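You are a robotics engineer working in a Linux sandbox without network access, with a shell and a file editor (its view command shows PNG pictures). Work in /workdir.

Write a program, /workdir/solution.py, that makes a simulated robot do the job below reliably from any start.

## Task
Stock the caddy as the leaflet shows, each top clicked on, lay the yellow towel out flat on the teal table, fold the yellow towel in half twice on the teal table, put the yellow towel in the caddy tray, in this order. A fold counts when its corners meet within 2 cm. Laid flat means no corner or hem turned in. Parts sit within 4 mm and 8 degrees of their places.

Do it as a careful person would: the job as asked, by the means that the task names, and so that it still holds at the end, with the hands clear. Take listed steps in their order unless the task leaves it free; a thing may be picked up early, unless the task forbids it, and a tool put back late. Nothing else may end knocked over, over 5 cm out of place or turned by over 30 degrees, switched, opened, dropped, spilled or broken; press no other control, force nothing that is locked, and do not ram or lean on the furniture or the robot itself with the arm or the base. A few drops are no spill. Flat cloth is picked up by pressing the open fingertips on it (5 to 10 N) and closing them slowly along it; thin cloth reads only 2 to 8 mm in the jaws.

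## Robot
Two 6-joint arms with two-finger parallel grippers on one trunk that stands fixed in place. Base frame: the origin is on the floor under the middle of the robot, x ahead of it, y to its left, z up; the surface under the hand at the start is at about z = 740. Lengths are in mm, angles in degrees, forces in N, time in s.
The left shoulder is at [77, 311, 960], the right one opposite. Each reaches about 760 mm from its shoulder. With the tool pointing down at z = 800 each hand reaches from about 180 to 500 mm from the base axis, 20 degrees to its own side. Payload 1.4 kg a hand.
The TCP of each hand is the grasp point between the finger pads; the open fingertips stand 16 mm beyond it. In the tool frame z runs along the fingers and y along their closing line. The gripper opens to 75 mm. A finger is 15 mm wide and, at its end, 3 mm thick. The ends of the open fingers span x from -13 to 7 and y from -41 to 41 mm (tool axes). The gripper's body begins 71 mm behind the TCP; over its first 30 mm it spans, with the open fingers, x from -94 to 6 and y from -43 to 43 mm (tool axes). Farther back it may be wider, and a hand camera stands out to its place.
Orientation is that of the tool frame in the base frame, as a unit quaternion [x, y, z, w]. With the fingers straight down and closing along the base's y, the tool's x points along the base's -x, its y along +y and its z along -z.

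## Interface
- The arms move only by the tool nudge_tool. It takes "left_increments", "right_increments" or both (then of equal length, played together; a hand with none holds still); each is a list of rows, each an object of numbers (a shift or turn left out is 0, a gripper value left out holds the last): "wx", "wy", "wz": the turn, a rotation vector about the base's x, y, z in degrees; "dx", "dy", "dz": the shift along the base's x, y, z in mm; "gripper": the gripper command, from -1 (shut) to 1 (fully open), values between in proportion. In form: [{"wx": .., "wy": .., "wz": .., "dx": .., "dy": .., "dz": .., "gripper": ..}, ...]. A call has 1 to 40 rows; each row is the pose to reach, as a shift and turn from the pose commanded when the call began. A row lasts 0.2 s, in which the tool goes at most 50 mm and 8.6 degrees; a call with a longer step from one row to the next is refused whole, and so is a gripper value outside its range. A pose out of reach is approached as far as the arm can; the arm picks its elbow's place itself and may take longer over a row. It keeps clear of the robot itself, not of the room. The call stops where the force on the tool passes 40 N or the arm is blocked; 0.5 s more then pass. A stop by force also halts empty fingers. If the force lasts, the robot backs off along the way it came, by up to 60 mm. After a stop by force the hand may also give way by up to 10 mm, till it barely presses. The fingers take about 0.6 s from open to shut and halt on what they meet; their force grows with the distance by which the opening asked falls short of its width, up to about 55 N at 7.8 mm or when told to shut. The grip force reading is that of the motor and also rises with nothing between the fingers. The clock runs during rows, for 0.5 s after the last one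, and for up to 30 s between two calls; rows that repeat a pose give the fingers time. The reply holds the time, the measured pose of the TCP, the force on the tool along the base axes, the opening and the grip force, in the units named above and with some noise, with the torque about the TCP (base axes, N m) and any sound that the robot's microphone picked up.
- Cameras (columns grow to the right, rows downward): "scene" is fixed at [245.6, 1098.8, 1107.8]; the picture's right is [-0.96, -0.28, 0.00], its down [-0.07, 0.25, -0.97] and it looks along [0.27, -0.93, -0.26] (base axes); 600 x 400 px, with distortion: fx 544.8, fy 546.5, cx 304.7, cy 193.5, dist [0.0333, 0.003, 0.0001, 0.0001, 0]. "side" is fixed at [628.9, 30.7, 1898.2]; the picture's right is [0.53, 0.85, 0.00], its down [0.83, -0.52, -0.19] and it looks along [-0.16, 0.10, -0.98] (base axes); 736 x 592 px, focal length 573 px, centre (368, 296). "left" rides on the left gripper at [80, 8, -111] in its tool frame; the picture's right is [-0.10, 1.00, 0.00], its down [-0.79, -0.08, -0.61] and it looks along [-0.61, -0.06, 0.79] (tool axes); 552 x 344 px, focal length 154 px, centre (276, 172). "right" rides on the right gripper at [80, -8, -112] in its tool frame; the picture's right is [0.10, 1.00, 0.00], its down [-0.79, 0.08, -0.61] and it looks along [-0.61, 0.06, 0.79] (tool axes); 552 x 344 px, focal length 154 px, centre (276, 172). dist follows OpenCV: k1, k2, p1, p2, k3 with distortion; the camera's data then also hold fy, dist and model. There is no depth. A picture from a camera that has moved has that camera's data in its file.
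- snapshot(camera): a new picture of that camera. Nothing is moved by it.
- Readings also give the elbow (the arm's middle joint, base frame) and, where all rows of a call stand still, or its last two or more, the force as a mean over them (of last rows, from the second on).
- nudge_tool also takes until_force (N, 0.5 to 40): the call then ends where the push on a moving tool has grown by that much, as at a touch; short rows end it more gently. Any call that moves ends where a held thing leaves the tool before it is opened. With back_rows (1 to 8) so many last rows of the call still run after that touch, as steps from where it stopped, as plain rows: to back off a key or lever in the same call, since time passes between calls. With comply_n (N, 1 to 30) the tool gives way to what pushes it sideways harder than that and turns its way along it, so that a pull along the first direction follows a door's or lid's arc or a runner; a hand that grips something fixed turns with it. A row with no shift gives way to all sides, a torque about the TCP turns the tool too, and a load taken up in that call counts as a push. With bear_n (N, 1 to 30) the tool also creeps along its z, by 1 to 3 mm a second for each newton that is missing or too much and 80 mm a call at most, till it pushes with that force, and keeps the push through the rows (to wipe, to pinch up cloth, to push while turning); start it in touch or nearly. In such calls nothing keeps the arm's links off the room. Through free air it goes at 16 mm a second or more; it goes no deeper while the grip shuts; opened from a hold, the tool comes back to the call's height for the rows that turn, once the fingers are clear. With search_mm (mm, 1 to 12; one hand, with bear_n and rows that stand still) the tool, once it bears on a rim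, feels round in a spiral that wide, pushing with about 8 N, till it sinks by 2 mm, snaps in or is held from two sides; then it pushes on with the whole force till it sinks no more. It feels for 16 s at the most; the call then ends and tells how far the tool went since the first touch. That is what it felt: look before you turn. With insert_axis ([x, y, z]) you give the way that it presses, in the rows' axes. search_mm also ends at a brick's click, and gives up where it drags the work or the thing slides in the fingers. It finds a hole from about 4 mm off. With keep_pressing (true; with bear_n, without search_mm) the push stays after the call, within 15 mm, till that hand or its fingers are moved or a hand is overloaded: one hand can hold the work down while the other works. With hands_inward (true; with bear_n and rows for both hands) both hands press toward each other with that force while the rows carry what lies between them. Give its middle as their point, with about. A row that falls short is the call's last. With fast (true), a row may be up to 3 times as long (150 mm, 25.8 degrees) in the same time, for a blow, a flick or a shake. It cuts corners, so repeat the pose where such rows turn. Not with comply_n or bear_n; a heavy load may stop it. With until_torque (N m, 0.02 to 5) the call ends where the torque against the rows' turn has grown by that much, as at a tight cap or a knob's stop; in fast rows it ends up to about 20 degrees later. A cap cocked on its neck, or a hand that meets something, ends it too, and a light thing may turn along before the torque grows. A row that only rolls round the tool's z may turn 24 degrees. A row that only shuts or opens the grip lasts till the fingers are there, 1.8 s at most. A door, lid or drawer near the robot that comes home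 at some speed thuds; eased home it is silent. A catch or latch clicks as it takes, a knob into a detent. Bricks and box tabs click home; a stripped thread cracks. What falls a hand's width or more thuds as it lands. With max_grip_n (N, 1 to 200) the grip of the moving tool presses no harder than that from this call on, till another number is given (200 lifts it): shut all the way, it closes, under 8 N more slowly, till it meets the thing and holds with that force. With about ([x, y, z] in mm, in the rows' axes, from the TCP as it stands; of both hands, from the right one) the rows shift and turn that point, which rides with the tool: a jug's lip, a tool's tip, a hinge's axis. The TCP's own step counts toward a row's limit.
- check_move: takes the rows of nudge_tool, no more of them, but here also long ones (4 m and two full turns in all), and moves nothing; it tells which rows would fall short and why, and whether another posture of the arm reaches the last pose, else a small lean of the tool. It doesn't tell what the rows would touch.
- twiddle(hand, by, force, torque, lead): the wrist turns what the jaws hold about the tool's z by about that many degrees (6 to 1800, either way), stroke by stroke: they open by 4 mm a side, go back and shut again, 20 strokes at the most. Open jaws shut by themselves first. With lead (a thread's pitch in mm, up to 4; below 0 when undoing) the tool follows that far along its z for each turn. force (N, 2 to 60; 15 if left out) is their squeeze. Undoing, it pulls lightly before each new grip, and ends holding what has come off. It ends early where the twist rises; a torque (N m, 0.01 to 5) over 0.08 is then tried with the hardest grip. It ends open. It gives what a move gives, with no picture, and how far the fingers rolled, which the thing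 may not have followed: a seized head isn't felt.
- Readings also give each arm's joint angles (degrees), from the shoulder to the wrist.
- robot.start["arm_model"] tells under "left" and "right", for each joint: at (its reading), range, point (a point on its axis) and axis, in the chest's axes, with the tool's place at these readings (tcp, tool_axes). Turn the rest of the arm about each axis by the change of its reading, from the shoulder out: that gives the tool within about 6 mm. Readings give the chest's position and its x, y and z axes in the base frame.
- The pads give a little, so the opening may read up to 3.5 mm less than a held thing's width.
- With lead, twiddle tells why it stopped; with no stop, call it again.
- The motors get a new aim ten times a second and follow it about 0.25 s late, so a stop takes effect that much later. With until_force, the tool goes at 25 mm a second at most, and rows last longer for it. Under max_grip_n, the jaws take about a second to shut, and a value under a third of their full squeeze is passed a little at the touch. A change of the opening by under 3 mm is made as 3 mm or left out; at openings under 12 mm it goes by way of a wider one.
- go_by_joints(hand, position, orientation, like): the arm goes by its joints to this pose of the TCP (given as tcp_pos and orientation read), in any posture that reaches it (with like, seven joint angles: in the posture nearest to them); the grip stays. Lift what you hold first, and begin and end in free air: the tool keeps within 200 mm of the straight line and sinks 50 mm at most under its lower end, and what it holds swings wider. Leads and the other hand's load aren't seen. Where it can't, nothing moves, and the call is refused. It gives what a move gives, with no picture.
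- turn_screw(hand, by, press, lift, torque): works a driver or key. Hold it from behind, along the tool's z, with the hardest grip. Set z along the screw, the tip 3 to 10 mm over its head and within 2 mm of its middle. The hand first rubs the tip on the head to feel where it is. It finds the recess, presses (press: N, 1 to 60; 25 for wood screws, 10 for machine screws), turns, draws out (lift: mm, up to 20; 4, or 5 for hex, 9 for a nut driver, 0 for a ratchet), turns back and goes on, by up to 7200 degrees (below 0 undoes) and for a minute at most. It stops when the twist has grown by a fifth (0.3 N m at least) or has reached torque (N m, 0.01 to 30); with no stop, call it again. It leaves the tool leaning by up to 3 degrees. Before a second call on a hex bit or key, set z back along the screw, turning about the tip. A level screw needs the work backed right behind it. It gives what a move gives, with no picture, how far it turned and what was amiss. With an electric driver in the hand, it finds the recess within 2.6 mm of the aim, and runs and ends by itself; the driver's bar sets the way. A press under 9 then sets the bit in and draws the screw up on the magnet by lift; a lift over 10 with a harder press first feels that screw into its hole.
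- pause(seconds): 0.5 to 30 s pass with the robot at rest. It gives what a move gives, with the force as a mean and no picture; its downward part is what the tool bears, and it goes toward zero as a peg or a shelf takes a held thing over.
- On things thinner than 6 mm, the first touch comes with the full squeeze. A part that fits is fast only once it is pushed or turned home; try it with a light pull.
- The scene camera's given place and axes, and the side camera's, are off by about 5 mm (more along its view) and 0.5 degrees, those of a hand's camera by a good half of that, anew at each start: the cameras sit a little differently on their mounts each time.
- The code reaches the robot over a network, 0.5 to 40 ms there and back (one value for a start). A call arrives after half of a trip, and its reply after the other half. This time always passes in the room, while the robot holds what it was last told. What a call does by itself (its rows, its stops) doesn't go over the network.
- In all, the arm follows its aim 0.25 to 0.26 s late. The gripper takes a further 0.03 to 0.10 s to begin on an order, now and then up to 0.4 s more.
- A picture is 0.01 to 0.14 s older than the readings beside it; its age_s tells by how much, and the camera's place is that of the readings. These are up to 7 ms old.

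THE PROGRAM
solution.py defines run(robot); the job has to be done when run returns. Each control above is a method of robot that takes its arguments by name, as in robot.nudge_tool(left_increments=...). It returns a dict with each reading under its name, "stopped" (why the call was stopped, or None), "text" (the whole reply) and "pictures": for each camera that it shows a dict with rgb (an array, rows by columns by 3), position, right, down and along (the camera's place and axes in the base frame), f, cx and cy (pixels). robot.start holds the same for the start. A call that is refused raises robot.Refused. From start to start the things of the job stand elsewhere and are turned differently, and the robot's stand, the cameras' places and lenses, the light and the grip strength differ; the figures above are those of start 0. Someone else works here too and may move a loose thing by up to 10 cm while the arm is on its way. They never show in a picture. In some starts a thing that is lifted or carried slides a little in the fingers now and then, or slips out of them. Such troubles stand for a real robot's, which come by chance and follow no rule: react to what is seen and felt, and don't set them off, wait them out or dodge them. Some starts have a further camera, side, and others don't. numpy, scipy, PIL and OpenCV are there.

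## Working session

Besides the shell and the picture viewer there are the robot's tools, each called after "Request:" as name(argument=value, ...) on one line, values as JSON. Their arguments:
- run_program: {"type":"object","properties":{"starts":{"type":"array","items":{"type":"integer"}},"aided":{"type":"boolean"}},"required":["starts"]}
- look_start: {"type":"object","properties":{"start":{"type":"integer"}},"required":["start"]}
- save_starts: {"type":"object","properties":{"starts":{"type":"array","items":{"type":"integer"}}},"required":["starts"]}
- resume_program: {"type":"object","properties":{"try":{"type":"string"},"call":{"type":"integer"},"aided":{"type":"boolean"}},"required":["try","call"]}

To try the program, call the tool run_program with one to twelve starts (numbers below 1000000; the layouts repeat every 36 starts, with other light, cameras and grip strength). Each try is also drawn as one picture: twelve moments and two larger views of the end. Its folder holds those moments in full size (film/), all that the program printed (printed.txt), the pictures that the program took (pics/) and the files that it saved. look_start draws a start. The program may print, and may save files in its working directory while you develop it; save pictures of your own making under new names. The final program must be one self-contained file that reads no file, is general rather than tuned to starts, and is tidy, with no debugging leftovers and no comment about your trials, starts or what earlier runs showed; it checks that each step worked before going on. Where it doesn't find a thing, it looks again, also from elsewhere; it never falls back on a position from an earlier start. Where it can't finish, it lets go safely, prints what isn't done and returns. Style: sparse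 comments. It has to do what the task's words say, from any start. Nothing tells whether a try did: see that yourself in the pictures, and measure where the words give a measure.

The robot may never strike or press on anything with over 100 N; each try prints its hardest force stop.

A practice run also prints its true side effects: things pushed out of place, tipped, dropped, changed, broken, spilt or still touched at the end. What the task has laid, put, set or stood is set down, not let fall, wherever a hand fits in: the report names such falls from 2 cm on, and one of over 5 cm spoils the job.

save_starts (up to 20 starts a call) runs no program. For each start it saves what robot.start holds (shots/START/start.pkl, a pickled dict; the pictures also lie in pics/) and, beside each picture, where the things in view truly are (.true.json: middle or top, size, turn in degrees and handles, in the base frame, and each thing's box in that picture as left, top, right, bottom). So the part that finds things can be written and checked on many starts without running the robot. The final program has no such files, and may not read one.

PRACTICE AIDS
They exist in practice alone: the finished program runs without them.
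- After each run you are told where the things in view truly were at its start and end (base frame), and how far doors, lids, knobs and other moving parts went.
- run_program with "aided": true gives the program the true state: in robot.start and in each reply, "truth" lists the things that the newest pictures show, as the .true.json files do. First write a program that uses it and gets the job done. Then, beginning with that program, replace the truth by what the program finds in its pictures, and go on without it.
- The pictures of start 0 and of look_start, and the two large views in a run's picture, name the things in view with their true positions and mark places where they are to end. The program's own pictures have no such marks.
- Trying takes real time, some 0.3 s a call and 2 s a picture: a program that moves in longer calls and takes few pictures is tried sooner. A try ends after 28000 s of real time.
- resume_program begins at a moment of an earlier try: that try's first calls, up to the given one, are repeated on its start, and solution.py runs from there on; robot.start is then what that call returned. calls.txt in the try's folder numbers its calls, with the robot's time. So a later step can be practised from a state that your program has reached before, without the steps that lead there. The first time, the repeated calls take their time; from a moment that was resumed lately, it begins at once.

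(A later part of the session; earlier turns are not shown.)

```bash
cd /workdir; cat src/j_fold.py src/y_main.py src/z_dev.py src/f_look.py
```

```text
class Folder(Handler):
    """Lays the towel flat, folds it twice and puts it in the tray."""

    def __init__(self, cell):
        super().__init__(cell)
        self.dropped = np.zeros((0, 2))

    def run(self):
        for _ in range(4):
            if self.fold_once(*self.flatten()) and self.fold_again() and self.stow():
                return
            return  #dev
        raise Failure("the towel is not folded in the tray")

    def bounds(self):
        """How far left the towel may lie, and the x of its far hem when it is laid out."""
        far = max(self.cell.near_edge() + Shape.SIDE + 24, 570.0)
        limit = min(self.scene.caddy.world([[-113, -148, 0], [113, -148, 0]])[:, 1].min() - 45, 110.0)
        while self.scene.leaflet and self.scene.leaflet.gap(at_height((far - 20, limit), 0)) < 75:
            limit -= 5
        return limit, far

    def is_flat(self):
        quad, sides, stray = self.shape.measure()
        note("flat?", sides, "stray", stray, "area", self.shape.area / Shape.SIDE ** 2, quad and np.array([c.angle for c in quad]))  #dev
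        return np.abs(sides - Shape.SIDE).max() < 13 and stray < 13 and self.shape.area > 0.965 * Shape.SIDE ** 2

    def flatten(self):
        for _ in range(7):
            checkpoint(self, "flatten")  #dev
            self.look()
            plan = self.is_flat() and self.plan_fold()
            if plan:
                return plan
            self.improve()
        raise Failure("the towel does not lie flat")

    def promise(self, a, b):
        """How likely two corners of the outline are the ends of one hem, and a hem that wasn't just tried."""
        count, distance = len(self.shape.outline), norm(a.xy - b.xy)
        rim = Shape.STEP * min((a.index - b.index) % count, (b.index - a.index) % count)
        straight = np.exp(-((distance - Shape.SIDE) / 20) ** 2 - ((rim - distance) / 20) ** 2)
        again = all((norm(self.dropped - corner.xy, axis=1) < 70).any() for corner in (a, b))
        return (a.likeness + b.likeness + 0.8 * min(distance / Shape.SIDE, 1) + straight * a.likeness * b.likeness
                - max(rim - Shape.SIDE - 30, 0) / 150 - max(distance - Shape.SIDE - 15, 0) / 40 - 0.8 * again)

    def improve(self):
        shape, (limit, far) = self.shape, self.bounds()
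        corners = shape.corners(160)
        pairs = sorted(((self.promise(*two), two) for two in itertools.combinations(corners, 2)
                        if norm(two[0].xy - two[1].xy) > 120), key=lambda item: -item[0])
        shift = np.array([far - 170 - shape.centre[0], limit - shape.outline[:, 1].max()])
        options = []
        for promise, two in pairs[:6]:
            if options and promise < max(option[0] for option in options):
                break
            for order in (two, two[::-1]):
                across = bearing(order[0].xy - order[1].xy)
                if abs(wrap(across - 90)) < 115:
                    cost, grips = self.pair(order, across - 90)
                    note("pair", promise, order[0].xy, order[1].xy, cost)  #dev
                    if grips:
                        options.append((promise - cost / 100, grips))
        merit, grips = max(options, key=lambda option: option[0], default=(-9, None))
        self.dropped = np.zeros((0, 2))
        if norm(shift) > 60 and pairs and merit < pairs[0][0] - 0.6 and self.drag(corners, shift):
            return
        if grips:
            self.hang_out(grips)

    def drag(self, corners, shift):
        """Pulls the towel along by its leading corner."""
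        for corner in sorted(corners, key=lambda corner: 0.5 * max(corner.angle - 100, 0) - corner.xy @ unit(shift)):
            options = [(cost + norm(corner.xy + shift - arm.model.base[:2]) / 20, arm, grip) for arm in self.cell.arms
                       for cost, grip in self.grips(arm, corner, corner.bite, 0.8 * (corner.angle > 125))[:1]]
            if options:
                _, arm, grip = min(options, key=lambda option: option[0])
                note("drag", arm.side, corner.xy, shift)  #dev
                self.cell.park(self.cell.other(arm))
                if self.take({arm: grip}):
                    end = grip.xy + shift
                    self.carry({arm: [(xy, 18, grip.yaw) for xy in line(grip.anchor, end, 5)[1:]] + [(end, 7, grip.yaw)]})
                    self.let_go({arm: -corner.inward})
                    self.last = self.last + shift
                return True
        return False

    def hang_out(self, grips):
        """Lifts the towel with both hands, draws it taut between them and lays it down by dragging it forward."""
        grips = self.take(grips)
        if grips is None:
            return
        left, right = grips[self.left].anchor, grips[self.right].anchor
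        middle, span, across = (left + right) / 2, norm(left - right), bearing(left - right)
        turned, (limit, far) = wrap(90 - across), self.bounds()
        near = max(far - 420, 195)

        def places(stations):
            return {arm: [(np.array(centre) + arm.sign * width / 2 * heading(across + share * turned), height,
                           grips[arm].yaw + share * turned) for centre, width, height, share in stations] for arm in grips}

        top = np.array([max(near + 30, 270), limit - Shape.SIDE / 2])
        rise = [(middle + t * (top - middle), span, height, t) for t, height in ((0, 60), (0.25, 170), (0.6, 290), (1, 380))]
        good = self.carry(places(rise), 28)
        for _ in range(9):
            if not good:
                break
            asked = span + 22
            top[1] = limit - 18 - max(asked, 290) / 2
            good = self.carry(places([(top, asked, 380, 1)]), 12, 2)
            span = norm(self.tip(self.left) - self.tip(self.right))
            if span < asked - 9:
                break
        note("stretch", asked, span, self.left.force, self.right.force) if good else None  #dev
        held(self, grips, "taut")  #dev
        y = top[1]
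        way = [((near, y), span, 380, 1), ((near + 8, y), span, 325, 1)]
        way += [((x, y), span, height, 1) for x, height in line((near + 8, 325), (far - 55, 25), 6)[1:]]
        if good and self.carry(places(way + [((far - 20, y), span, 7, 1)]), 20):
            held(self, grips, "laid")  #dev
            self.dropped = np.array([self.tip(arm)[:2] for arm in grips])
            self.let_go({arm: heading(45 * arm.sign) for arm in grips}, 18)
            self.last = np.array([far - Shape.SIDE / 2, y])
        else:
            self.abandon(grips)

    def plan_fold(self):
        """The grips on the far or on the near hem, and the corners that they are to meet."""
        quad, plans = self.shape.quad(), []
        k = int(np.argmax([quad[k].xy[0] + quad[k - 1].xy[0] for k in range(4)]))
        far, near = (quad[k], quad[k - 1]), (quad[k - 3], quad[k - 2])
        for corners, partners, extra in ((far, near, 0), (near, far, 40)):
            if all(norm(corner.xy - arm.model.base[:2]) < 680 for arm, corner in zip(self.cell.arms, partners)):
                cost, grips = self.pair(corners, bearing(far[0].xy - far[1].xy) - 90)
                plans += [(cost + extra, grips, partners)] if grips else []
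        note("fold plans", [round(plan[0]) for plan in plans])  #dev
        return min(plans, key=lambda plan: plan[0])[1:] if plans else None

    def arch(self, arm, grip, goal, height):
        """The fingertips' way that folds the gripped rim over onto the goal, and the way the rim then points."""
        way = unit(goal - grip.corner.xy)
        end = grip.anchor + 2 * ((grip.corner.xy + goal) / 2 - grip.anchor) @ way * way
        apex, twist = 0.42 * norm(end - grip.anchor), 2 * wrap(bearing(way) - grip.yaw - 90, 180)
        obstacles = self.scene.obstacles(self.scene.towel)
        for share in (1, 0.75, 0.5, 0.25, 0):
            path = [(grip.anchor + t * (end - grip.anchor), max(rise * apex, height), grip.yaw + share * twist * min(1.2 * t, 1))
                    for t, rise in ((0.1, 0.3), (0.3, 0.72), (0.45, 1), (0.55, 1), (0.75, 0.65), (0.95, 0.25), (1, 0))]
            if clearance([self.posture(arm, *place) for place in path[4:]], 34, obstacles) > 12:
                break
        note("arch", arm.side, "twist", twist, share, "end", end)  #dev
        return path, 2 * (grip.corner.inward @ way) * way - grip.corner.inward

    def fold_over(self, grips, goals, height):
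        arches = {arm: self.arch(arm, grip, goals[arm], height) for arm, grip in grips.items()}
        if not self.carry({arm: path for arm, (path, _) in arches.items()}, 16):
            self.abandon(grips)
            return False
        held(self, grips, "over")  #dev
        self.let_go({arm: way for arm, (_, way) in arches.items()})
        return True

    def fold_once(self, grips, partners):
        grips = self.take(grips)
        if grips is None:
            return False
        self.last = (self.last + (partners[0].xy + partners[1].xy) / 2) / 2
        done = self.fold_over(grips, {arm: partner.xy for arm, partner in zip(grips, partners)}, 10)
        quad, sides, stray = self.look().measure()
        note("half?", sides, "stray", stray)  #dev
        return done and quad is not None

    @staticmethod
    def middles(shape):
        quad = shape.quad() or []
        return [Corner((a.xy + b.xy) / 2, (heading(bearing(b.xy - a.xy) + 1), heading(bearing(b.xy - a.xy) + 179)),
                       (norm(b.xy - a.xy) / 2,) * 2) for a, b in zip(quad, quad[1:] + quad[:1])]

    def fold_again(self):
        checkpoint(self, "fold again")  #dev
        ends = sorted(self.middles(self.shape), key=lambda middle: middle.xy[1])[::3]
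        options = [(cost + norm(ends[1].xy - arm.model.base[:2]) / 20, arm, grip) for arm in self.cell.arms
                   for cost, grip in self.grips(arm, ends[0], 28, 0.99)[:1]]
        _, arm, grip = min(options, key=lambda option: option[0])
        self.cell.park(self.cell.other(arm))
        grips = self.take({arm: grip}, self.middles)
        if grips is None:
            return False
        self.last = self.last + [0, Shape.SIDE / 4]
        done = self.fold_over(grips, {arm: ends[1].xy}, 16)
        quad, sides, stray = self.look(130).measure()
        note("quarter?", sides, "stray", stray)  #dev
        return done and quad is not None

    def stow(self):
        checkpoint(self, "stow")  #dev
        arm, caddy = self.left, self.scene.caddy
        centre = self.shape.centre
        options = [(cost + 10 * side.inward[1], grip) for side in self.middles(self.shape)
                   for cost, grip in self.grips(arm, side, 36, 0.85)[:1]]
        options.sort(key=lambda option: option[0])
        self.cell.park(self.right)
        grips = self.take({arm: options[0][1]}, self.middles)
        if grips is None:
            return False
        grip = grips[arm]
        outward, tray = -grip.corner.inward, caddy.world(Caddy.TRAY)[:2]
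        turned = wrap(np.degrees(caddy.pose[2]) - bearing(outward), 90)
        way, yaw = heading(bearing(outward) + turned), grip.yaw + turned
        end = tray + (grip.anchor - centre) @ outward * way
        path = [(grip.anchor - 40 * outward, 70, grip.yaw), (grip.anchor - 70 * outward, 150, grip.yaw),
                (grip.anchor - 70 * outward, 290, grip.yaw), (end - 125 * way, 290, yaw)]
        if not self.carry({arm: path}, 22, 3):
            return self.abandon(grips)
        held(self, grips, "carried")  #dev
        path = [(end - 125 * way, 160, yaw), (end - 115 * way, 130, yaw), (end - 70 * way, 100, yaw), (end - 25 * way, 58, yaw), (end, 28, yaw)]
        self.carry({arm: path}, 12)
        held(self, grips, "in tray")  #dev
        self.let_go({arm: way})
        self.last = tray
        self.views = self.views_of(tray + Grid((-120, -120), (121, 121), 30).xy.reshape(-1, 2), (-100, 0, 130))
        show(self, "end")  #dev
        return True


def run(robot):
    cell = Cell(robot)
    try:
        cell.survey()
        Stocker(cell).run()
        Folder(cell).run()
    except Failure as failure:
        print("Not done:", failure)


import os, pickle, time, traceback
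DEV = {'t0': time.time(), 'log': None, 'n': 0, 'time': 0}
cv2.setNumThreads(1)
np.set_printoptions(precision=1, suppress=True, linewidth=200)


def note(*words):
    text = ' '.join('%.2f' % w if isinstance(w, (float, np.floating)) else str(w) for w in words)
    print('[%d %.0fs %.0fr]' % (DEV['n'], DEV['time'], time.time() - DEV['t0']), text, file=DEV['log'], flush=True)


def keep(name, rgb):
    if DEV['log'] or DEV.get('dir'):
        cv2.imwrite(os.path.join(DEV.get('dir', '.'), '%04d_%s.png' % (DEV['n'], name)), np.clip(rgb, 0, 255).astype(np.uint8)[..., ::-1])


class Recorder:
    def __init__(self, robot):
        self.robot, self.start, self.Refused = robot, robot.start, robot.Refused
        self.file = open('calls.pkl', 'wb'); DEV['log'] = open('notes.txt', 'w'); self.put('start', {}, robot.start)

    def put(self, name, args, reply):
        r = dict(reply)
        if 'truth' in r: DEV['truth'] = {t['name']: t for t in r['truth']}
        DEV['time'] = r.get('time', DEV['time'])
        r['pictures'] = {k: dict(p, rgb=cv2.imencode('.png', p['rgb'])[1]) for k, p in r.get('pictures', {}).items()}
        pickle.dump((name, args, r), self.file); self.file.flush()

    def __getattr__(self, name):
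        def call(**args):
            DEV['n'] += 1
            try: reply = getattr(self.robot, name)(**args)
            except self.Refused as e:
                self.put(name, args, {'refused': str(e)}); note('REFUSED', e); raise
            self.put(name, args, reply)
            return reply
        return call


_run = globals().get('run')


def run(robot):
    robot = Recorder(robot)
    try: globals().get('trial', _run)(robot)
    except Exception:
        note(traceback.format_exc()); print(traceback.format_exc()[-300:])


NAMES = {'tin': 'wax tin', 'applicator': 'wax applicator', 'bottle': 'polish bottle', 'lid': 'wax tin lid', 'cap': 'polish cap', 'grip': 'applicator grip'}


def _offset(self):
    t = DEV.get('truth', {}).get('waxing caddy')
    if t and self.scene.caddy: DEV['off'] = np.r_[self.scene.caddy.xy - t['centre'][:2], 0]
    return DEV.get('off', np.zeros(3))


def _truth(self, name, foot, view=None, held=False):
    t = DEV.get('truth', {}).get(NAMES[name])
    if not t: return ''
    return 'true-est %s tilt %s' % (np.r_[t['centre'][:2], t['centre'][2] - t['size'][2] / 2] + _offset(self) - foot, t.get('tilt'))


def _report(self, tag):
    s = self.scene
    note(tag, 'caddy', s.caddy.pose, 'off', _offset(self), 'leaflet', s.leaflet and s.leaflet.pose, {k: p.xy for k, p in s.parts.items()})


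Cell.truth, Cell.report = _truth, _report


class _Out(pickle.Pickler):
    def persistent_id(self, obj):
        if isinstance(obj, type) and globals().get(obj.__name__) is obj: return obj.__name__
        if isinstance(obj, Recorder) or type(obj).__name__ == 'Replay': return 'robot'
        if isinstance(obj, np.ndarray) and obj.ndim > 1 and obj.size > 150000: return 'none'


def checkpoint(state, tag=''):
    if DEV['log']:
        with open('state_%04d.pkl' % DEV['n'], 'wb') as f: _Out(f).dump(state)
        note('checkpoint', tag)


def restore(path, robot):
    class In(pickle.Unpickler):
        def persistent_load(self, name): return robot if name == 'robot' else None if name == 'none' else globals()[name]
    DEV['n'] = int(path[-8:-4])
    return In(open(path, 'rb')).load()


def _towel(h):
    t = DEV.get('truth', {}).get('yellow towel')
    return (np.array(t['own_corners']) + _offset(h.cell) - [0, 0, TABLE], t) if t else (None, None)


def true_corner(h, xy):
    c, t = _towel(h)
    if c is None: return ''
    k = int(np.argmin(norm(c[:, :2] - xy, axis=1)))
    return 'true %d at %s' % (k, np.r_[c[k, :2] - xy, c[k, 2]])


def _flat(c): return ' '.join('(%d %d %d)' % tuple(p) for p in c.round())


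def held(h, grips, tag):
    for arm in grips: keep(tag.replace(' ', '') + '_' + arm.side, arm.snap().rgb)
    try: keep(tag.replace(' ', '') + '_scene', h.rig.call('snapshot', camera='scene')['pictures']['scene']['rgb']) if tag in ('taut', 'over', 'carried') else None
    except Exception: pass
    c, t = _towel(h)
    note(tag, [(arm.side, arm.width, (h.tip(arm) - [0, 0, TABLE]).round()) for arm in grips], '' if c is None else _flat(c))


def show(h, tag):
    c, t = _towel(h); s = h.shape
    g = Grid(h.last - 250, h.last + 250, 1.25)
    im = np.ascontiguousarray(np.clip(g.average(h.views, lambda v: v.rgb, 3, 0.001)[0], 0, 255).astype(np.uint8))
    f = lambda p: tuple(np.int32(g.cells(p[:2]) + .5))
    if tag != 'end':
        for p in s.outline: cv2.circle(im, f(p), 0, (255, 0, 0), -1)
        for k in s.corners(160): cv2.putText(im, '%d' % k.angle, f(k.xy - 22 * k.inward + [4, -12]), 0, .4, (0, 0, 0))
    if c is not None:
        for k, p in enumerate(c): cv2.circle(im, f(p), 2, (0, 0, 255), 1); cv2.putText(im, '%d:%d' % (k, p[2]), f(p + [-8 * (k - 1.5), 4, 0]), 0, .35, (255, 255, 255))
        note(tag, _flat(c), 'open', t['lies_open'], 'top', t['top_z'] - TABLE, 'area', s.area / 332 ** 2)
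    keep(tag, im)


class Cell:
    """The robot and what it knows: looking, finding things and getting about."""

    # x, y, height, yaw, tilt and lean of the left hand and of the right hand.
    SURVEY = [((310, 300, 250, 0, 0, 0), (320, -290, 250, 0, 0, 0)),
              ((350, 390, 200, -45, 0, 15), (330, -80, 220, 60, 15, 0)),
              ((390, 270, 160, 70, 0, -25), (450, -60, 190, 20, 25, 5)),
              ((320, 190, 160, 25, -8, 10), (290, -130, 170, 105, 0, -15)),
              ((490, 130, 200, -15, 28, 0), (420, -230, 170, -50, -5, 25)),
              ((420, -10, 190, -45, 22, 0), (270, -380, 200, 50, 0, 0)),
              ((270, 130, 180, -95, -5, 10), (500, -300, 220, 30, 25, -15))]

    def __init__(self, robot):
        self.rig = Rig(robot)
        self.left, self.right = self.arms = self.rig.arms
        self.scene = Scene(arm.model for arm in self.arms)

    def other(self, arm):
        return self.right if arm is self.left else self.left

    def survey(self):
        views = {arm: [View(arm.model, arm.q, arm.width, self.rig.robot.start["pictures"][arm.side])]
                 for arm in self.arms}
        for poses in self.SURVEY:
            self.rig.swing({arm: (at_height(pose, pose[2]), attitude(*pose[3:])) for arm, pose in zip(self.arms, poses)})
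            for arm in self.arms:
                views[arm].append(arm.snap())
        scene, every = self.scene, views[self.left] + views[self.right]
        scene.caddy = Caddy.search(views[self.left]) or Caddy.search(every, range(-40, 50, 10))
        if scene.caddy is None:
            raise Failure("the caddy is not in sight")
        rim = scene.caddy.world(rings([(150, 25)]))
        for arm in self.arms:
            fit_fingers(views[arm])
            for view in sorted(views[arm], key=lambda view: -view.sees(rim).sum() / norm(view.p - rim.mean(0))):
                view.place()
                scene.add(view)
            for view in views[arm]:
                view.place()
                view.mask_hand()
            scene.find_table([view for view in every if view.marks])
        scene.leaflet, scene.towel = Leaflet.search(every), Heap.search(every)
        for name in KINDS:
            self.spot(name, every, self.table_grid())
        for view in every:
            scene.register(view)
        scene.views = [view for view in every if view.marks]
        scene.kept = len(scene.views)
        scene.adjust(3)
        for view in every:
            view.forget()
        self.report("survey")  #dev

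    def near_edge(self):
        edge = self.scene.edges.get("near")
        return edge.xy[0] if edge else self.scene.caddy.xy[0] - Caddy.HALF[0]

    def table_grid(self, around=None, reach=170):
        left = self.scene.edges["left"].xy[1] if "left" in self.scene.edges else 650.0
        low, high = np.array([self.near_edge(), -650.0]), np.array([self.near_edge() + 640, min(left, 650)])
        if around is not None:
            low, high = np.maximum(low, around - reach), np.minimum(high, around + reach)
        return Grid(low, high, 3)

    def spot(self, name, views, grid):
        scene = self.scene
        clouds = [cloud for part in scene.parts.values() if part.name != name for cloud in part.clouds()]
        part = Part.search(name, [view.without(clouds) for view in views], grid,
                           scene.obstacles(scene.parts.get(name), scene.towel, Trunk))
        if part:
            scene.parts[name] = part
        return part

    def look(self, arm):
        view = arm.snap()
        self.take_in(arm, view)
        return view

    def take_in(self, arm, view):
        clear = view.clear.copy()
        if arm.held:
            arm.held.cover(view, view.clear, 0, 3)
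        self.scene.add(view)
        view.clear = clear

    def go(self, arm, p, R, opening=None, but=()):
        if norm((self.other(arm).pose()[0] - p)[:2]) < 400 or (self.other(arm).pose()[0][1] - p[1]) * arm.sign > -300:
            self.park(self.other(arm))
        arm.trust_readings()
        return arm.move(*arm.route(p, R, self.scene.obstacles(*but), opening))

    def routes(self, goals):
        """Routes of equal length for the hands, and how near they come to each other."""
        routes = {arm: arm.route(*goal, self.scene.obstacles(), OPEN) for arm, goal in goals.items()}
        count = max(map(len, routes.values()))
        routes = {arm: steps + steps[-1:] * (count - len(steps)) for arm, steps in routes.items()}
        bodies = [[arm.model.body(step.p, step.R) for step in routes[arm]] if arm in routes
                  else [arm.model.body(*arm.pose())] * count for arm in self.arms]
        return routes, min(map(apart, *bodies))

    def go_together(self, goals):
        routes, room = self.routes(goals)
        if room < 25 + 35 * (len(goals) == 1):
            for arm in self.arms:
                self.park(arm)
            routes = self.routes(goals)[0]
        for arm in goals:
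            arm.trust_readings()
        return self.rig.move(routes)

    def park(self, arm):
        p, R = at_height((250, 430 * arm.sign), 200), attitude(20 * arm.sign)
        if norm(arm.pose()[0] - p) > 30:
            arm.trust_readings()
            arm.move(*arm.route(p, R, self.scene.obstacles()))

    def vantage(self, arm, xy, distance, turned=0.0):
        """A free pose from which the arm's camera has the place in sight."""
        yaw = arm.radial(xy) + turned
        for tilt in (0, 10, 20, 30, 40, 50):
            R = attitude(yaw, tilt)
            p = at_height(xy, 0) - distance * R[:, 2]
            p[2] = max(p[2], TABLE + 135)
            if arm.model.reaches(p, R, 48) and clearance([(p, R)], OPEN, self.scene.obstacles()) > 15:
                return p, R
        return None

    def nearest_arm(self, xy):
        return min(self.arms, key=lambda arm: norm(xy - arm.model.base[:2]))

    def seek(self, name):
        """Looks for a part round the place where it was last seen, and then all over the table."""
        old = self.scene.parts.get(name)
        last = self.scene.caddy.xy - [0, 280] if old is None else old.xy
        views = []
        for shift in ((0, 0), (-90, -110), (110, 100), (110, -110), (-90, 110), (40, -300), (240, 0), (-40, 330)):
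            xy = np.maximum(last + shift, [self.near_edge() + 70, -600])
            arm = self.nearest_arm(xy)
            pose = self.vantage(arm, xy, 190)
            if pose:
                self.go(arm, *pose, OPEN)
                views.append(self.look(arm))
                part = self.spot(name, views, self.table_grid()) or self.spot(name, views[-1:], self.table_grid())
                if part:
                    return part
        raise Failure("the %s is not to be found" % name)

    def check_caddy(self, arm, view):
        """Whether the caddy is where it was; if not, finds it again."""
        view = view.without([cloud for part in self.scene.parts.values() for cloud in part.clouds()])
        if arm.held:
            arm.held.cover(view, view.clear, 0, 3)
        hits, count = support(view, Landmark.match(self.scene.caddy, view, 3), 1.5)
        note("caddy support", hits, count)  #dev
        if count < 12 or hits > 0.35 * count:
            return True
        self.seek_caddy(arm)
        return False

    def seek_caddy(self, arm):
        scene, old = self.scene, self.scene.caddy
        stock = {name: old.local(part.origin) for name, part in scene.parts.items() if part.foot > 0}
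        views = []
        for shift, turned in (((-30, -40), 0), ((-60, 60), -25), ((0, -140), 30)):
            pose = self.vantage(arm, old.xy + shift, 240, turned)
            if pose:
                self.go(arm, *pose)
                views.append(arm.snap())
        caddy = Caddy.search(views, np.degrees(old.pose[2]) + np.arange(-30, 31, 3)) if views else None
        if caddy is None:
            raise Failure("the caddy is not to be found")
        caddy.filled = old.filled
        caddy.refine(views)
        scene.caddy = caddy
        for view in views:
            self.take_in(arm, view)
        for name, local in stock.items():
            scene.parts[name].pose[:2] = caddy.world(local)[:2]
```

```bash
cd /workdir; cat src/g_stock.py; cat src/d_parts.py
```

```text
class Stocker:
    """Puts the bottle, the applicator and the tin into their wells, and clicks each one's top on."""

    PAIRS = (("bottle", "cap"), ("applicator", "grip"), ("tin", "lid"))
    OVERLAP = {"cap": 13.5, "grip": 10.0, "lid": 10.0}
    HOVER = 15.0
    SHIFTS = [(0, 0), (0, 0)] + [1.8 * heading(angle) for angle in (0, 180, 90, 270)]

    def __init__(self, cell):
        self.cell, self.scene, self.rig = cell, cell.scene, cell.rig

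    def run(self):
        for base, top in self.PAIRS:
            self.install(base, None)
            self.install(top, base)

    def goal(self, name, base):
        """Where the part's foot ends, and the height at which it meets the rim."""
        if base is None:
            well = self.scene.caddy.well(name)
            return at_height(well, Caddy.FLOOR + 3), well[2] + 1
        under = self.scene.parts[base]
        rim = under.origin[2] + under.kind.height
        return np.r_[under.xy, rim - self.OVERLAP[name]], rim

    def install(self, name, base):
        for _ in range(8):
            checkpoint(self, name)  #dev
            part = self.scene.parts.get(name) or self.cell.seek(name)
            plan = self.plan_direct(part, base)
            if plan is None:
                self.relay(part)
                continue
            arm, picking, placing = plan
            if self.pick(arm, part, picking) and self.seat(arm, name, base, placing):
                return
        raise Failure("the %s is not in its place" % name)

    def best_yaw(self, arm, kind, foot, tilt, opening, but, force=0.0):
        """The cheapest attitude with that tilt in which the arm can hold such a part there, and its cost."""
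        obstacles, radial, options = self.scene.obstacles(*but), arm.radial(foot), []
        for turned in range(-90, 91, 15):
            R = attitude(radial + turned, tilt)
            p = foot + kind.grasp(R)
            room, hidden = clearance([(p, R)], opening, obstacles), max(165 - (p + R @ arm.model.mount)[0], 0)
            if room > 2.5:
                options.append((abs(turned) / 9 + 3 * max(12 - room, 0) ** 1.3 + hidden, turned, p, R))
        best = (np.inf, None)
        for cost, _, p, R in sorted(options, key=lambda option: option[:2]):
            if cost >= best[0]:
                break
            if force and clearance([arm.model.command(p, R, -force * UP)], opening, [Trunk], table=False) < 12:
                continue
            bend = min(arm.model.bend(p, R), arm.model.bend(p + 45 * UP, R) + 6)
            cost += 0.5 * max(52 - bend, 0)
            if bend > 20 and cost < best[0]:
                best = (cost, R)
        return best

    @staticmethod
    def gape(kind):
        return min(2 * kind.radius + 22, OPEN)

    def plan_direct(self, part, base):
        arm, foot, plans = self.cell.left, self.goal(part.name, base)[0], []
        for tilt in (0, 10, 20, 28):
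            first, picking = self.best_yaw(arm, part.kind, part.origin, tilt, self.gape(part.kind), [part])
            if picking is not None:
                second, placing = self.best_yaw(arm, part.kind, foot, tilt, 2 * part.kind.radius + 9,
                                                [part, self.scene.parts.get(base)], 26 if base else 5)
                plans.append((first + second + 0.25 * tilt, picking, placing))
        cost, picking, placing = min(plans, key=lambda plan: plan[0], default=(np.inf, None, None))
        note("direct", part.name, [round(plan[0], 1) for plan in plans])  #dev
        return (arm, picking, placing) if cost < np.inf else None

    def free_spots(self, part):
        """Places on the table with room round them that the left hand reaches nearly upright, the best first."""
        grid = Grid((self.cell.near_edge() + 55, -140), (560, 420), 15)
        room = np.min([thing.gap(grid.points(0)) for thing in self.scene.obstacles(part)], axis=0) - part.kind.radius
        reach = norm(grid.xy - self.cell.left.model.base[:2], axis=2)
        cost = 2 * np.maximum(60 - room, 0) + np.maximum(reach - 430, 0) + 0.15 * norm(grid.xy - part.xy, axis=2)
        cost[(room < 22) | (reach < 240) | (reach > 540) | (norm(grid.xy - part.xy, axis=2) < 40)] = np.inf
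        spots = []
        while len(spots) < 8 and cost.min() < np.inf:
            spots.append(grid.best(-cost)[0])
            cost[norm(grid.xy - spots[-1], axis=2) < 45] = np.inf
        return spots

    def relay(self, part):
        """Sets a part that is awkward to reach down on a better spot."""
        plans, spots = [], self.free_spots(part)
        for arm in self.cell.arms:
            for tilt in (0, 15, 25, 32, 38, 43, 48, 53, 58):
                first, picking = self.best_yaw(arm, part.kind, part.origin, tilt, self.gape(part.kind), [part])
                for rank, xy in enumerate(spots if picking is not None else ()):
                    second, placing = self.best_yaw(arm, part.kind, at_height(xy, 0), tilt, self.gape(part.kind), [part])
                    if placing is not None:
                        plans.append((first + second + 0.4 * tilt + 2 * rank, arm, picking, placing, xy))
                        break
        if not plans:
            raise Failure("the %s is out of reach" % part.name)
        _, arm, picking, placing, xy = min(plans, key=lambda plan: plan[0])
        note("relay", part.name, arm.side, part.xy, xy, np.degrees(np.arccos(-picking[2, 2])))  #dev
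        if self.pick(arm, part, picking):
            self.set_down(arm, xy, placing)

    def still_there(self, arm, part):
        """Looks at the part; where it has been moved, finds it again."""
        view = arm.snap()
        self.scene.register(view)
        fresh = Part(part.name, part.xy)
        matched = fresh.refine([view])
        note("look", part.name, matched, fresh.xy - part.xy, self.cell.truth(part.name, fresh.origin, view))  #dev
        if matched > 0.45 and norm(fresh.xy - part.xy) < 4:
            self.cell.take_in(arm, view)
            return view, fresh
        del self.scene.parts[part.name]
        self.cell.take_in(arm, view)
        self.scene.parts[part.name] = part
        if not self.cell.spot(part.name, [view], self.cell.table_grid(part.xy)):
            self.cell.seek(part.name)
        return None, None

    def pick(self, arm, part, R):
        kind, opening = part.kind, self.gape(part.kind)
        above = max(45, kind.height - kind.tips + 12)
        p = part.origin + kind.grasp(R)
        hover = arm.within_reach(p + above * UP, R, bend=14)
        if hover is None or self.cell.go(arm, hover, R, opening) or not self.still_there(arm, part)[0]:
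            return False
        p = part.origin + kind.grasp(R)
        arm.trust_readings()
        stopped = arm.move(Step(p + 25 * UP, R, pace=25), Step(p + 5 * UP, R, pace=12))
        view, fresh = (None, None) if stopped else self.still_there(arm, part)
        if view is None:
            arm.move(Step(hover, R))
            return False
        p = arm.pose()[0] + fresh.origin + kind.grasp(R) - view.tool()[0]
        arm.trust_readings()
        arm.move(Step(p, R, 2 * kind.radius + 8, rows=2), rest=0)
        arm.settle(p, R, 1.5, 1)
        arm.move(Step(p, R, 2 * kind.radius - 4, rows=3), Step(p, R, 0.0), rest=2)
        note("shut", part.name, arm.width, arm.pose()[0] - p)  #dev
        if not -6 < arm.width - 2 * kind.radius < 3:
            arm.move(Step(p, R, OPEN, rows=3), Step(hover, R, pace=25))
            return False
        view = arm.snap()
        self.scene.register(view)
        matched = fresh.refine([view])
        arm.held = Held(fresh, view)
        note("held", matched, arm.held.origin, self.cell.truth(part.name, fresh.origin, view))  #dev
        del self.scene.parts[part.name]
        arm.move(Step(p + 15 * UP, R, pace=10), rest=0)
        return self.keeps(arm)

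    def keeps(self, arm):
        """Whether the part is still in the jaws; if not, finds it again."""
        held = arm.held
        if -6 < arm.width - 2 * held.kind.radius < 3:
            return True
        note("LOST", held.name, arm.width)  #dev
        p, R = arm.pose()
        arm.held, self.scene.parts[held.name] = None, Part(held.name, p)
        arm.move(Step(p + 30 * UP, R, OPEN, rows=3))
        self.cell.seek(held.name)
        return False

    def carry(self, arm, foot, R, but=()):
        for _ in range(3):
            stopped = self.cell.go(arm, foot - R @ arm.held.origin, R, but=but)
            if not self.keeps(arm):
                return False
            if not stopped:
                return True
        raise Failure("the %s hand is blocked" % arm.side)

    def release(self, arm, p, R):
        kind, arm.held = arm.held.kind, None
        arm.move(Step(p, R, rows=2), Step(p, R, 2 * kind.radius - 2, rows=1), Step(p, R, 2 * kind.radius + 9, rows=4),
                 Step(p, R), Step(p + (kind.height - kind.tips + 10) * UP, R, pace=12), rest=0)

    def set_down(self, arm, xy, R):
        name = arm.held.name
        if not self.carry(arm, at_height(xy, self.HOVER + 5), R):
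            return
        view = arm.snap()
        arm.held.follow(view)
        p, R = self.aim(arm, view, at_height(xy, 0))[:2]
        arm.trust_readings()
        arm.move(Step(p + 6 * UP, R, pace=6), Step(p - 4 * UP, R, pace=3))
        note("set down", arm.pose()[0] - p)  #dev
        arm.trust_readings()
        self.release(arm, arm.pose()[0] + 2 * UP, R)
        self.scene.parts[name] = Part(name, xy)

    def put_aside(self, arm):
        """Stands the held part on the table, to take a new hold of it."""
        held = arm.held
        tool = arm.pose()
        part, tilt = Part(held.name, held.pose(tool)[0]), np.degrees(np.arccos(-tool[1][2, 2]))
        for xy in self.free_spots(part):
            R = self.best_yaw(arm, held.kind, at_height(xy, 0), tilt, self.gape(held.kind), [])[1]
            if R is not None:
                return self.set_down(arm, xy, R)
        raise Failure("there is no room to put the %s down" % held.name)

    def aim(self, arm, view, foot):
        """The tool's pose that stands the held part upright on that spot, and how far it is off to the side."""
        (p, R), seen = arm.pose(), view.tool()
        origin, axes = arm.held.pose(seen)
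        note("aim", (foot - origin), self.cell.truth(arm.held.name, origin, view, True))  #dev
        swing = turn(np.cross(axes[:, 2], UP))
        return p + foot - seen[0] - swing @ (origin - seen[0]), swing @ R, norm((foot - origin)[:2])

    def line_up(self, arm, name, base, R, shift, arrived):
        """Lowers the held part by stages to just over its seat. Returns the tool's pose at the seat, and its depth."""
        gaps, checked = [10, 7, 5, 4], arrived
        while True:
            foot, rim = self.goal(name, base)
            if not arrived and not self.carry(arm, np.r_[foot[:2], rim + self.HOVER], R, [self.scene.parts.get(base)]):
                return None
            view = self.cell.look(arm)
            if not checked and not self.cell.check_caddy(arm, view):
                checked = True
                continue
            if not arm.held.follow(view):
                return self.put_aside(arm)
            foot, rim = self.goal(name, base)
            p, R, off = self.aim(arm, view, foot + np.r_[shift, 0])
            if not gaps or (len(gaps) < 3 and off < 1):
                return p, R, rim - foot[2]
            arrived = checked = True
            arm.trust_readings()
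            arm.move(Step(p + (rim - foot[2] + gaps.pop(0)) * UP, R, pace=5))
            if not self.keeps(arm):
                return None

    def press(self, arm, p, R):
        """Pushes harder and harder till the top snaps on."""
        for force in range(6, 31, 4):
            if "snap" in self.rig.heard or arm.move(Step(p, R, force=-force * UP, rows=3)):
                break
            note("push", force, arm.pose()[0] - p, arm.force, self.rig.heard)  #dev
        arm.move(Step(p, R, rows=3), rest=0)
        return "snap" in self.rig.heard

    def seat(self, arm, name, base, R):
        for attempt, shift in enumerate(self.SHIFTS):
            lined = self.line_up(arm, name, base, R, shift, attempt > 0)
            if lined is None:
                return False
            (p, R, depth), self.rig.heard = lined, ""
            arm.trust_readings()
            arm.move(Step(p - UP, R, pace=2.5))
            note("peck", shift, arm.pose()[0] - p, "depth", depth, arm.force)  #dev
            if not self.keeps(arm):
                return False
            if arm.pose()[0][2] > p[2] + depth - 4 and attempt >= (name != "grip"):
                self.rig.call("nudge_tool", left_increments=[{}] * 3, bear_n=10, search_mm=3, insert_axis=[0, 0, -1])
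                arm.trust_readings()
                note("search", arm.pose()[0] - p, arm.force, self.rig.heard, self.rig.readings["text"].splitlines()[-3:])  #dev
            at = arm.pose()[0]
            if at[2] < p[2] + depth - 4 and (base is None or self.press(arm, at, R)):
                self.release(arm, at, R)
                return self.confirm(arm, name, base)
            arm.move(Step(p + (depth + self.HOVER + 3) * UP, R, pace=6))
        self.put_aside(arm)
        return False

    def confirm(self, arm, name, base):
        """Looks whether the part sits in its place."""
        foot, (p, R) = self.goal(name, base)[0], arm.pose()
        height = foot[2] - TABLE if base else Caddy.FLOOR
        arm.move(Step(p + 15 * UP, R, 65))
        self.scene.caddy.filled.add(name)
        view, part = self.cell.look(arm), Part(name, foot, height)
        matched, off = part.refine([view], (3, 2, 2)), part.xy - foot[:2]
        note("placed", name, matched, off, self.cell.truth(name, part.origin, view))  #dev
        if base is None and (matched < 0.3 or norm(off) > 4):
            if self.cell.spot(name, [view], self.cell.table_grid(foot[:2])):
                self.scene.caddy.filled.discard(name)
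                return False
        self.scene.parts[name] = Part(name, foot[:2] + off * min(0.6, 0.8 / (norm(off) + 1e-6)), height)
        return True


class Kind:
    """A turned part: its convex pieces as (radius, height) profiles, the shade, radius and height of its top,
    the shade and height of its side, how high over its foot the fingertips end, and where between them it sits."""

    def __init__(self, pieces, top, side, tips, depth):
        self.top, self.side, self.tips, self.depth = top, side, tips, depth
        self.radius = max(r for piece in pieces for r, _ in piece)
        self.height = max(z for piece in pieces for _, z in piece)
        self.clouds = [rings(piece) for piece in pieces]

    def grasp(self, R):
        """The TCP's place, counted from the foot, for a tool in this attitude."""
        lowest = min((R @ [x, 0, TIP])[2] for x in (-8, 5))
        return np.r_[-(R @ [-1, 0, self.depth])[:2], self.tips - lowest]


KINDS = {
    "bottle": Kind([[(19.9, 0), (19.9, 70), (17, 76.5), (9, 81.5)], [(8, 81.5), (8, 97.3)]],
                   ("white", 17, 80), ("navy", 38), 38, 0),
    "tin": Kind([[(25.6, 0), (25.6, 38.5), (24.8, 39.7)]], ("cream", 23, 39), ("green", 10), 21, 6),
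    "applicator": Kind([[(24, 0), (24, 25), (23, 28.3)], [(6.5, 28.3), (6.5, 38)]], ("grey", 22, 29), ("orange", 10), 17, 10),
    "cap": Kind([[(11.3, 0), (11.3, 17.5), (10.3, 19.2)]], ("purple", 11, 16), ("purple", 10), 3, 8),
    "lid": Kind([[(29.3, 0), (29.3, 11), (28.5, 12.2)]], ("green", 29, 11), ("green", 7), 2, 11),
    "grip": Kind([[(12.7, 0), (14.6, 21), (14.6, 24.5), (12.5, 26.6)]], ("black", 14, 20), ("black", 13), 9, 4),
}


def silhouette(view, kind, origin, axes):
    """Points of a part's outline, their outward normals in the picture and their weights."""
    clouds = [cloud @ axes.T + origin for cloud in kind.clouds]
    hulls = []
    for cloud in clouds:
        pixels = view.project(cloud)
        order = cv2.convexHull(np.float32(pixels), returnPoints=False).ravel()
        along = np.roll(pixels[order], -1, 0) - pixels[order]
        hulls.append((cloud[order], pixels[order], unit(np.c_[along[:, 1], -along[:, 0]]), norm(along, axis=1)))
    pieces = []
    for hull in hulls:
        corners, _, normals, lengths = hull
        counts = np.clip(lengths / 2.5, 1, 15).astype(int)
        edge = np.repeat(np.arange(len(counts)), counts)
        share = np.concatenate([(np.arange(count) + 0.5) / count for count in counts])
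        points = corners[edge] + share[:, None] * (np.roll(corners, -1, 0) - corners)[edge]
        outside = view.sees(points)
        for other in hulls:
            if other is not hull:
                outside &= ((view.project(points)[:, None] - other[1]) * other[2]).sum(2).max(1) > 1
        pieces.append((points[outside], normals[edge][outside], np.minimum(lengths / counts / 2.5, 1)[edge][outside]))
    return [np.concatenate(column) for column in zip(*pieces)]


def match_outline(view, points, normals, trust, span):
    found, size = find_edges(view.rgb, view.project(points), normals, span)
    good = (size > 6) & (sample(view.clear, found + 2 * normals) > 0.9)
    return points, normals, found, trust * good


class Part(Landmark):
    """A part that stands upright, with its foot at a height over the table."""

    def __init__(self, name, xy, foot=0.0):
        super().__init__(xy)
        self.name, self.kind, self.foot = name, KINDS[name], foot

    @property
    def origin(self):
        return at_height(self.pose, self.foot)

    def clouds(self):
        return [cloud + self.origin for cloud in self.kind.clouds]

    def outline(self, view):
        outline = silhouette(view, self.kind, self.origin, np.eye(3))
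        shown = outline[0][:, 2] > TABLE + Caddy.BLOCK + 1 if self.foot else slice(None)
        return [column[shown] for column in outline]

    def match(self, view, span):
        points, normals, trust = self.outline(view)
        distance = norm(self.origin - view.p)
        return match_outline(view, points, normals, trust * np.clip((480 - distance) / 300, 0, 0.6), span)

    def refine(self, views, spans=(4, 3, 2, 2)):
        """Fits the place to the outline in the views; returns the share of the outline that is matched."""
        for span in spans:
            H, g, hits, count = 0.02 * np.eye(2), np.zeros(2), 0, 0
            for view in views:
                match = match_outline(view, *self.outline(view), span)
                miss, weight, gradient, _ = equations(view, *match, 0.35 * span)
                J = gradient[:, :2]
                H, g = H + J.T @ (J * weight[:, None]), g + J.T @ (weight * miss)
                hits, count = np.add((hits, count), support(view, match))
            self.pose[:2] -= np.linalg.solve(H, g)
        self.first = self.pose.copy()
        return hits / max(count, 15)

    def gap(self, points):
        offset = points - self.origin
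        return np.maximum(norm(offset[..., :2], axis=-1) - self.kind.radius, offset[..., 2] - self.kind.height)

    @classmethod
    def search(cls, name, views, grid, others):
        """The best place for the part on the grid, outside the other things, or None."""
        kind, distance = KINDS[name], norm(grid.patch(60), axis=2)
        shade, radius, height = kind.top
        top = grid.average(views, lambda view: view.shade(shade), height, 0.05)[0]
        side = grid.average(views, lambda view: view.shade(kind.side[0]), kind.side[1], 0.05, kind.radius)[0]
        teal = grid.average(views, lambda view: view.teal, 0, 0.05)[0]
        score = (mean_under(top, distance < radius - 1) * (0.5 + mean_under(side, distance < 6))
                 - mean_under(top, (distance > radius + 4) & (distance < radius + 12)) / (1 + (shade != kind.side[0]))
                 - mean_under(teal, distance < kind.radius - 3))
        score *= np.minimum(4 * mean_under(teal, (distance > kind.radius + 4) & (distance < kind.radius + 25)), 1)
        score[np.min([norm(grid.xy - view.model.base[:2], axis=2) for view in views], axis=0) > 760] = 0
        for other in others:
            score[other.gap(grid.points(0)) < kind.radius - 6] = 0
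        found = []
        while len(found) < 3 and score.max() > 0.45:
            xy, best = grid.best(score)
            near = sorted(views, key=lambda view: norm(view.p - at_height(xy, 0)))[:8]
            tries = [cls(name, xy + shift) for shift in ((0, 0), (-6, 0), (6, 0), (0, -6), (0, 6))]
            matched, part = max(((part.refine(near), part) for part in tries), key=lambda item: item[0])
            found.append((best * matched * (matched > 0.4), part))
            part.score = (round(best, 2), round(matched, 2), round(grid.best(np.where(norm(grid.xy - xy, axis=2) < 35, 0, score))[1], 2))  #dev
            part.rival = grid.best(np.where(norm(grid.xy - xy, axis=2) < 35, 0, score))[0]  #dev
            score[(norm(grid.xy - xy, axis=2) < 25) | (score < found[-1][0])] = 0
        best, part = max(found, key=lambda item: item[0], default=(0, None))
        return part if best > 0.28 else None


class Held:
    """A part in the jaws, with its pose in the tool frame and its looks there."""

    def __init__(self, part, view):
        self.name, self.kind, (p, R) = part.name, part.kind, view.tool()
        self.origin, self.axes = (part.origin - p) @ R, R.T.copy()
        self.looks = np.log(blur(view.rgb, 0.7) + 8)

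    def pose(self, tool):
        return tool[0] + tool[1] @ self.origin, tool[1] @ self.axes

    def cover(self, view, mask, value, grow=0):
        for cloud in self.kind.clouds:
            paint(mask, view.project_tool(cloud @ self.axes.T + self.origin), value, grow)

    def has_slid(self, view):
        mask, looks, costs = np.zeros_like(view.clear), np.log(blur(view.rgb, 0.7) + 8), []
        self.cover(view, mask, 1)
        rows, columns = np.nonzero(mask * cv2.erode(view.clear, np.ones((13, 1))))
        for shift in range(-12, 13):
            change = looks[np.clip(rows + shift, 0, len(looks) - 1), columns] - self.looks[rows, columns]
            costs.append(np.minimum(norm(change - np.median(change, axis=0), axis=1), 0.5).mean())
        return min(costs[11:14]) - min(costs) > 0.02 or min(costs) > 0.4

    def fit(self, view, moved):
        """Fits a slide and a turn in the jaws to the outline; returns the share of it that is matched, and the pose."""
        tool, firmness = view.tool(), np.diag(np.array([2.0, 0.6, 8.0, np.radians(3)]) ** -2)
        slide = np.column_stack([np.cross([0, 1, 0], self.axes[:, 2]), [0, 1, 0], self.axes[:, 2]])
        for span in (4, 3, 3, 2, 2, 2):
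            swing = turn([0, moved[3], 0])
            origin, axes = swing @ self.origin + slide @ moved[:3], swing @ self.axes
            match = match_outline(view, *silhouette(view, self.kind, tool[0] + tool[1] @ origin, tool[1] @ axes), span)
            miss, weight, gradient, _ = equations(view, *match, 0.35 * span)
            J = np.c_[gradient @ tool[1] @ slide, (gradient * np.cross(tool[1][:, 1], match[0] - tool[0])).sum(1)]
            moved = moved - np.linalg.solve(J.T @ (J * weight[:, None]) + firmness, J.T @ (weight * miss) + firmness @ moved)
        hits, count = support(view, match)
        return hits / max(count, 10) - 0.005 * moved @ firmness @ moved, origin, axes, moved

    def follow(self, view):
        """Keeps the pose up to date. Returns False where the part has slid and its outline isn't found."""
        if not self.has_slid(view):
            return True
        fits = [self.fit(view, np.array([x, 0, z, 0.0])) for z in (0, -4, -8, -12) for x in (0, -4, 4)]
        matched, self.origin, self.axes, moved = max(fits, key=lambda fit: fit[0])
        note("SLID", self.name, matched, moved * [1, 1, 1, 57.3])  #dev
        self.looks = np.log(blur(view.rgb, 0.7) + 8)
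        return matched > 0.55


class Heap:
    """The room that the towel takes up."""

    def __init__(self, outline, height=45.0):
        self.corners = cv2.convexHull(np.float32(outline))[:, 0].astype(float)
        along = unit(np.roll(self.corners, -1, 0) - self.corners)
        self.normals, self.height = np.c_[along[:, 1], -along[:, 0]], height

    def gap(self, points):
        beside = (points[..., :2] @ self.normals.T - (self.corners * self.normals).sum(1)).max(-1)
        return np.maximum(beside, points[..., 2] - TABLE - np.clip(3 - 0.4 * beside, 3, self.height))

    @classmethod
    def search(cls, views):
        grid = Grid((120, -800), (900, 700), 5)
        yellow, seen = grid.average(views, lambda view: view.shade("yellow"), 12, 0.02)
        count, labels, stats, _ = cv2.connectedComponentsWithStats(np.uint8((yellow > 0.5 * seen) & (seen > 0.3)))
        if count < 2 or stats[1:, 4].max() < 200:
            return None
        return cls(grid.xy[labels == 1 + np.argmax(stats[1:, 4])])


class Leaflet(Landmark):
    """The leaflet's stand, a tent of card; its place is the middle of its front edge."""

    WIDTH, DEPTH, HEIGHT = 420.0, 193.0, 265.0

    def gap(self, points):
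        x, y, z = np.moveaxis(self.local(points), -1, 0)
        across, rise = unit(np.array([self.HEIGHT, self.DEPTH / 2]))
        return np.maximum((np.abs(x - self.DEPTH / 2) - self.DEPTH / 2) * across + z * rise, np.abs(y) - self.WIDTH / 2)

    @classmethod
    def search(cls, views):
        grid = Grid((300, -400), (950, 900), 5)
        white, teal = (grid.average(views, lambda view: view.shade(name), 0, 0.05)[0] for name in ("white", "teal"))
        patch, found = grid.patch(280), []
        for yaw in range(-40, 41, 2):
            x, beyond = patch @ heading(yaw), np.abs(patch @ heading(yaw + 90)) - cls.WIDTH / 2
            score = (mean_under(white - teal, (x > 0) & (x < 30) & (beyond < 0))
                     + mean_under(teal - white, (x < 0) & (x > -25) & (beyond < 0))
                     + 0.3 * mean_under(teal - white, (x > 0) & (x < 60) & (beyond > 0) & (beyond < 25)))
            found.append((*grid.best(score), yaw))
        xy, score, yaw = max(found, key=lambda item: item[1])
        return cls(xy, np.radians(yaw)) if score > 0.6 else None
```

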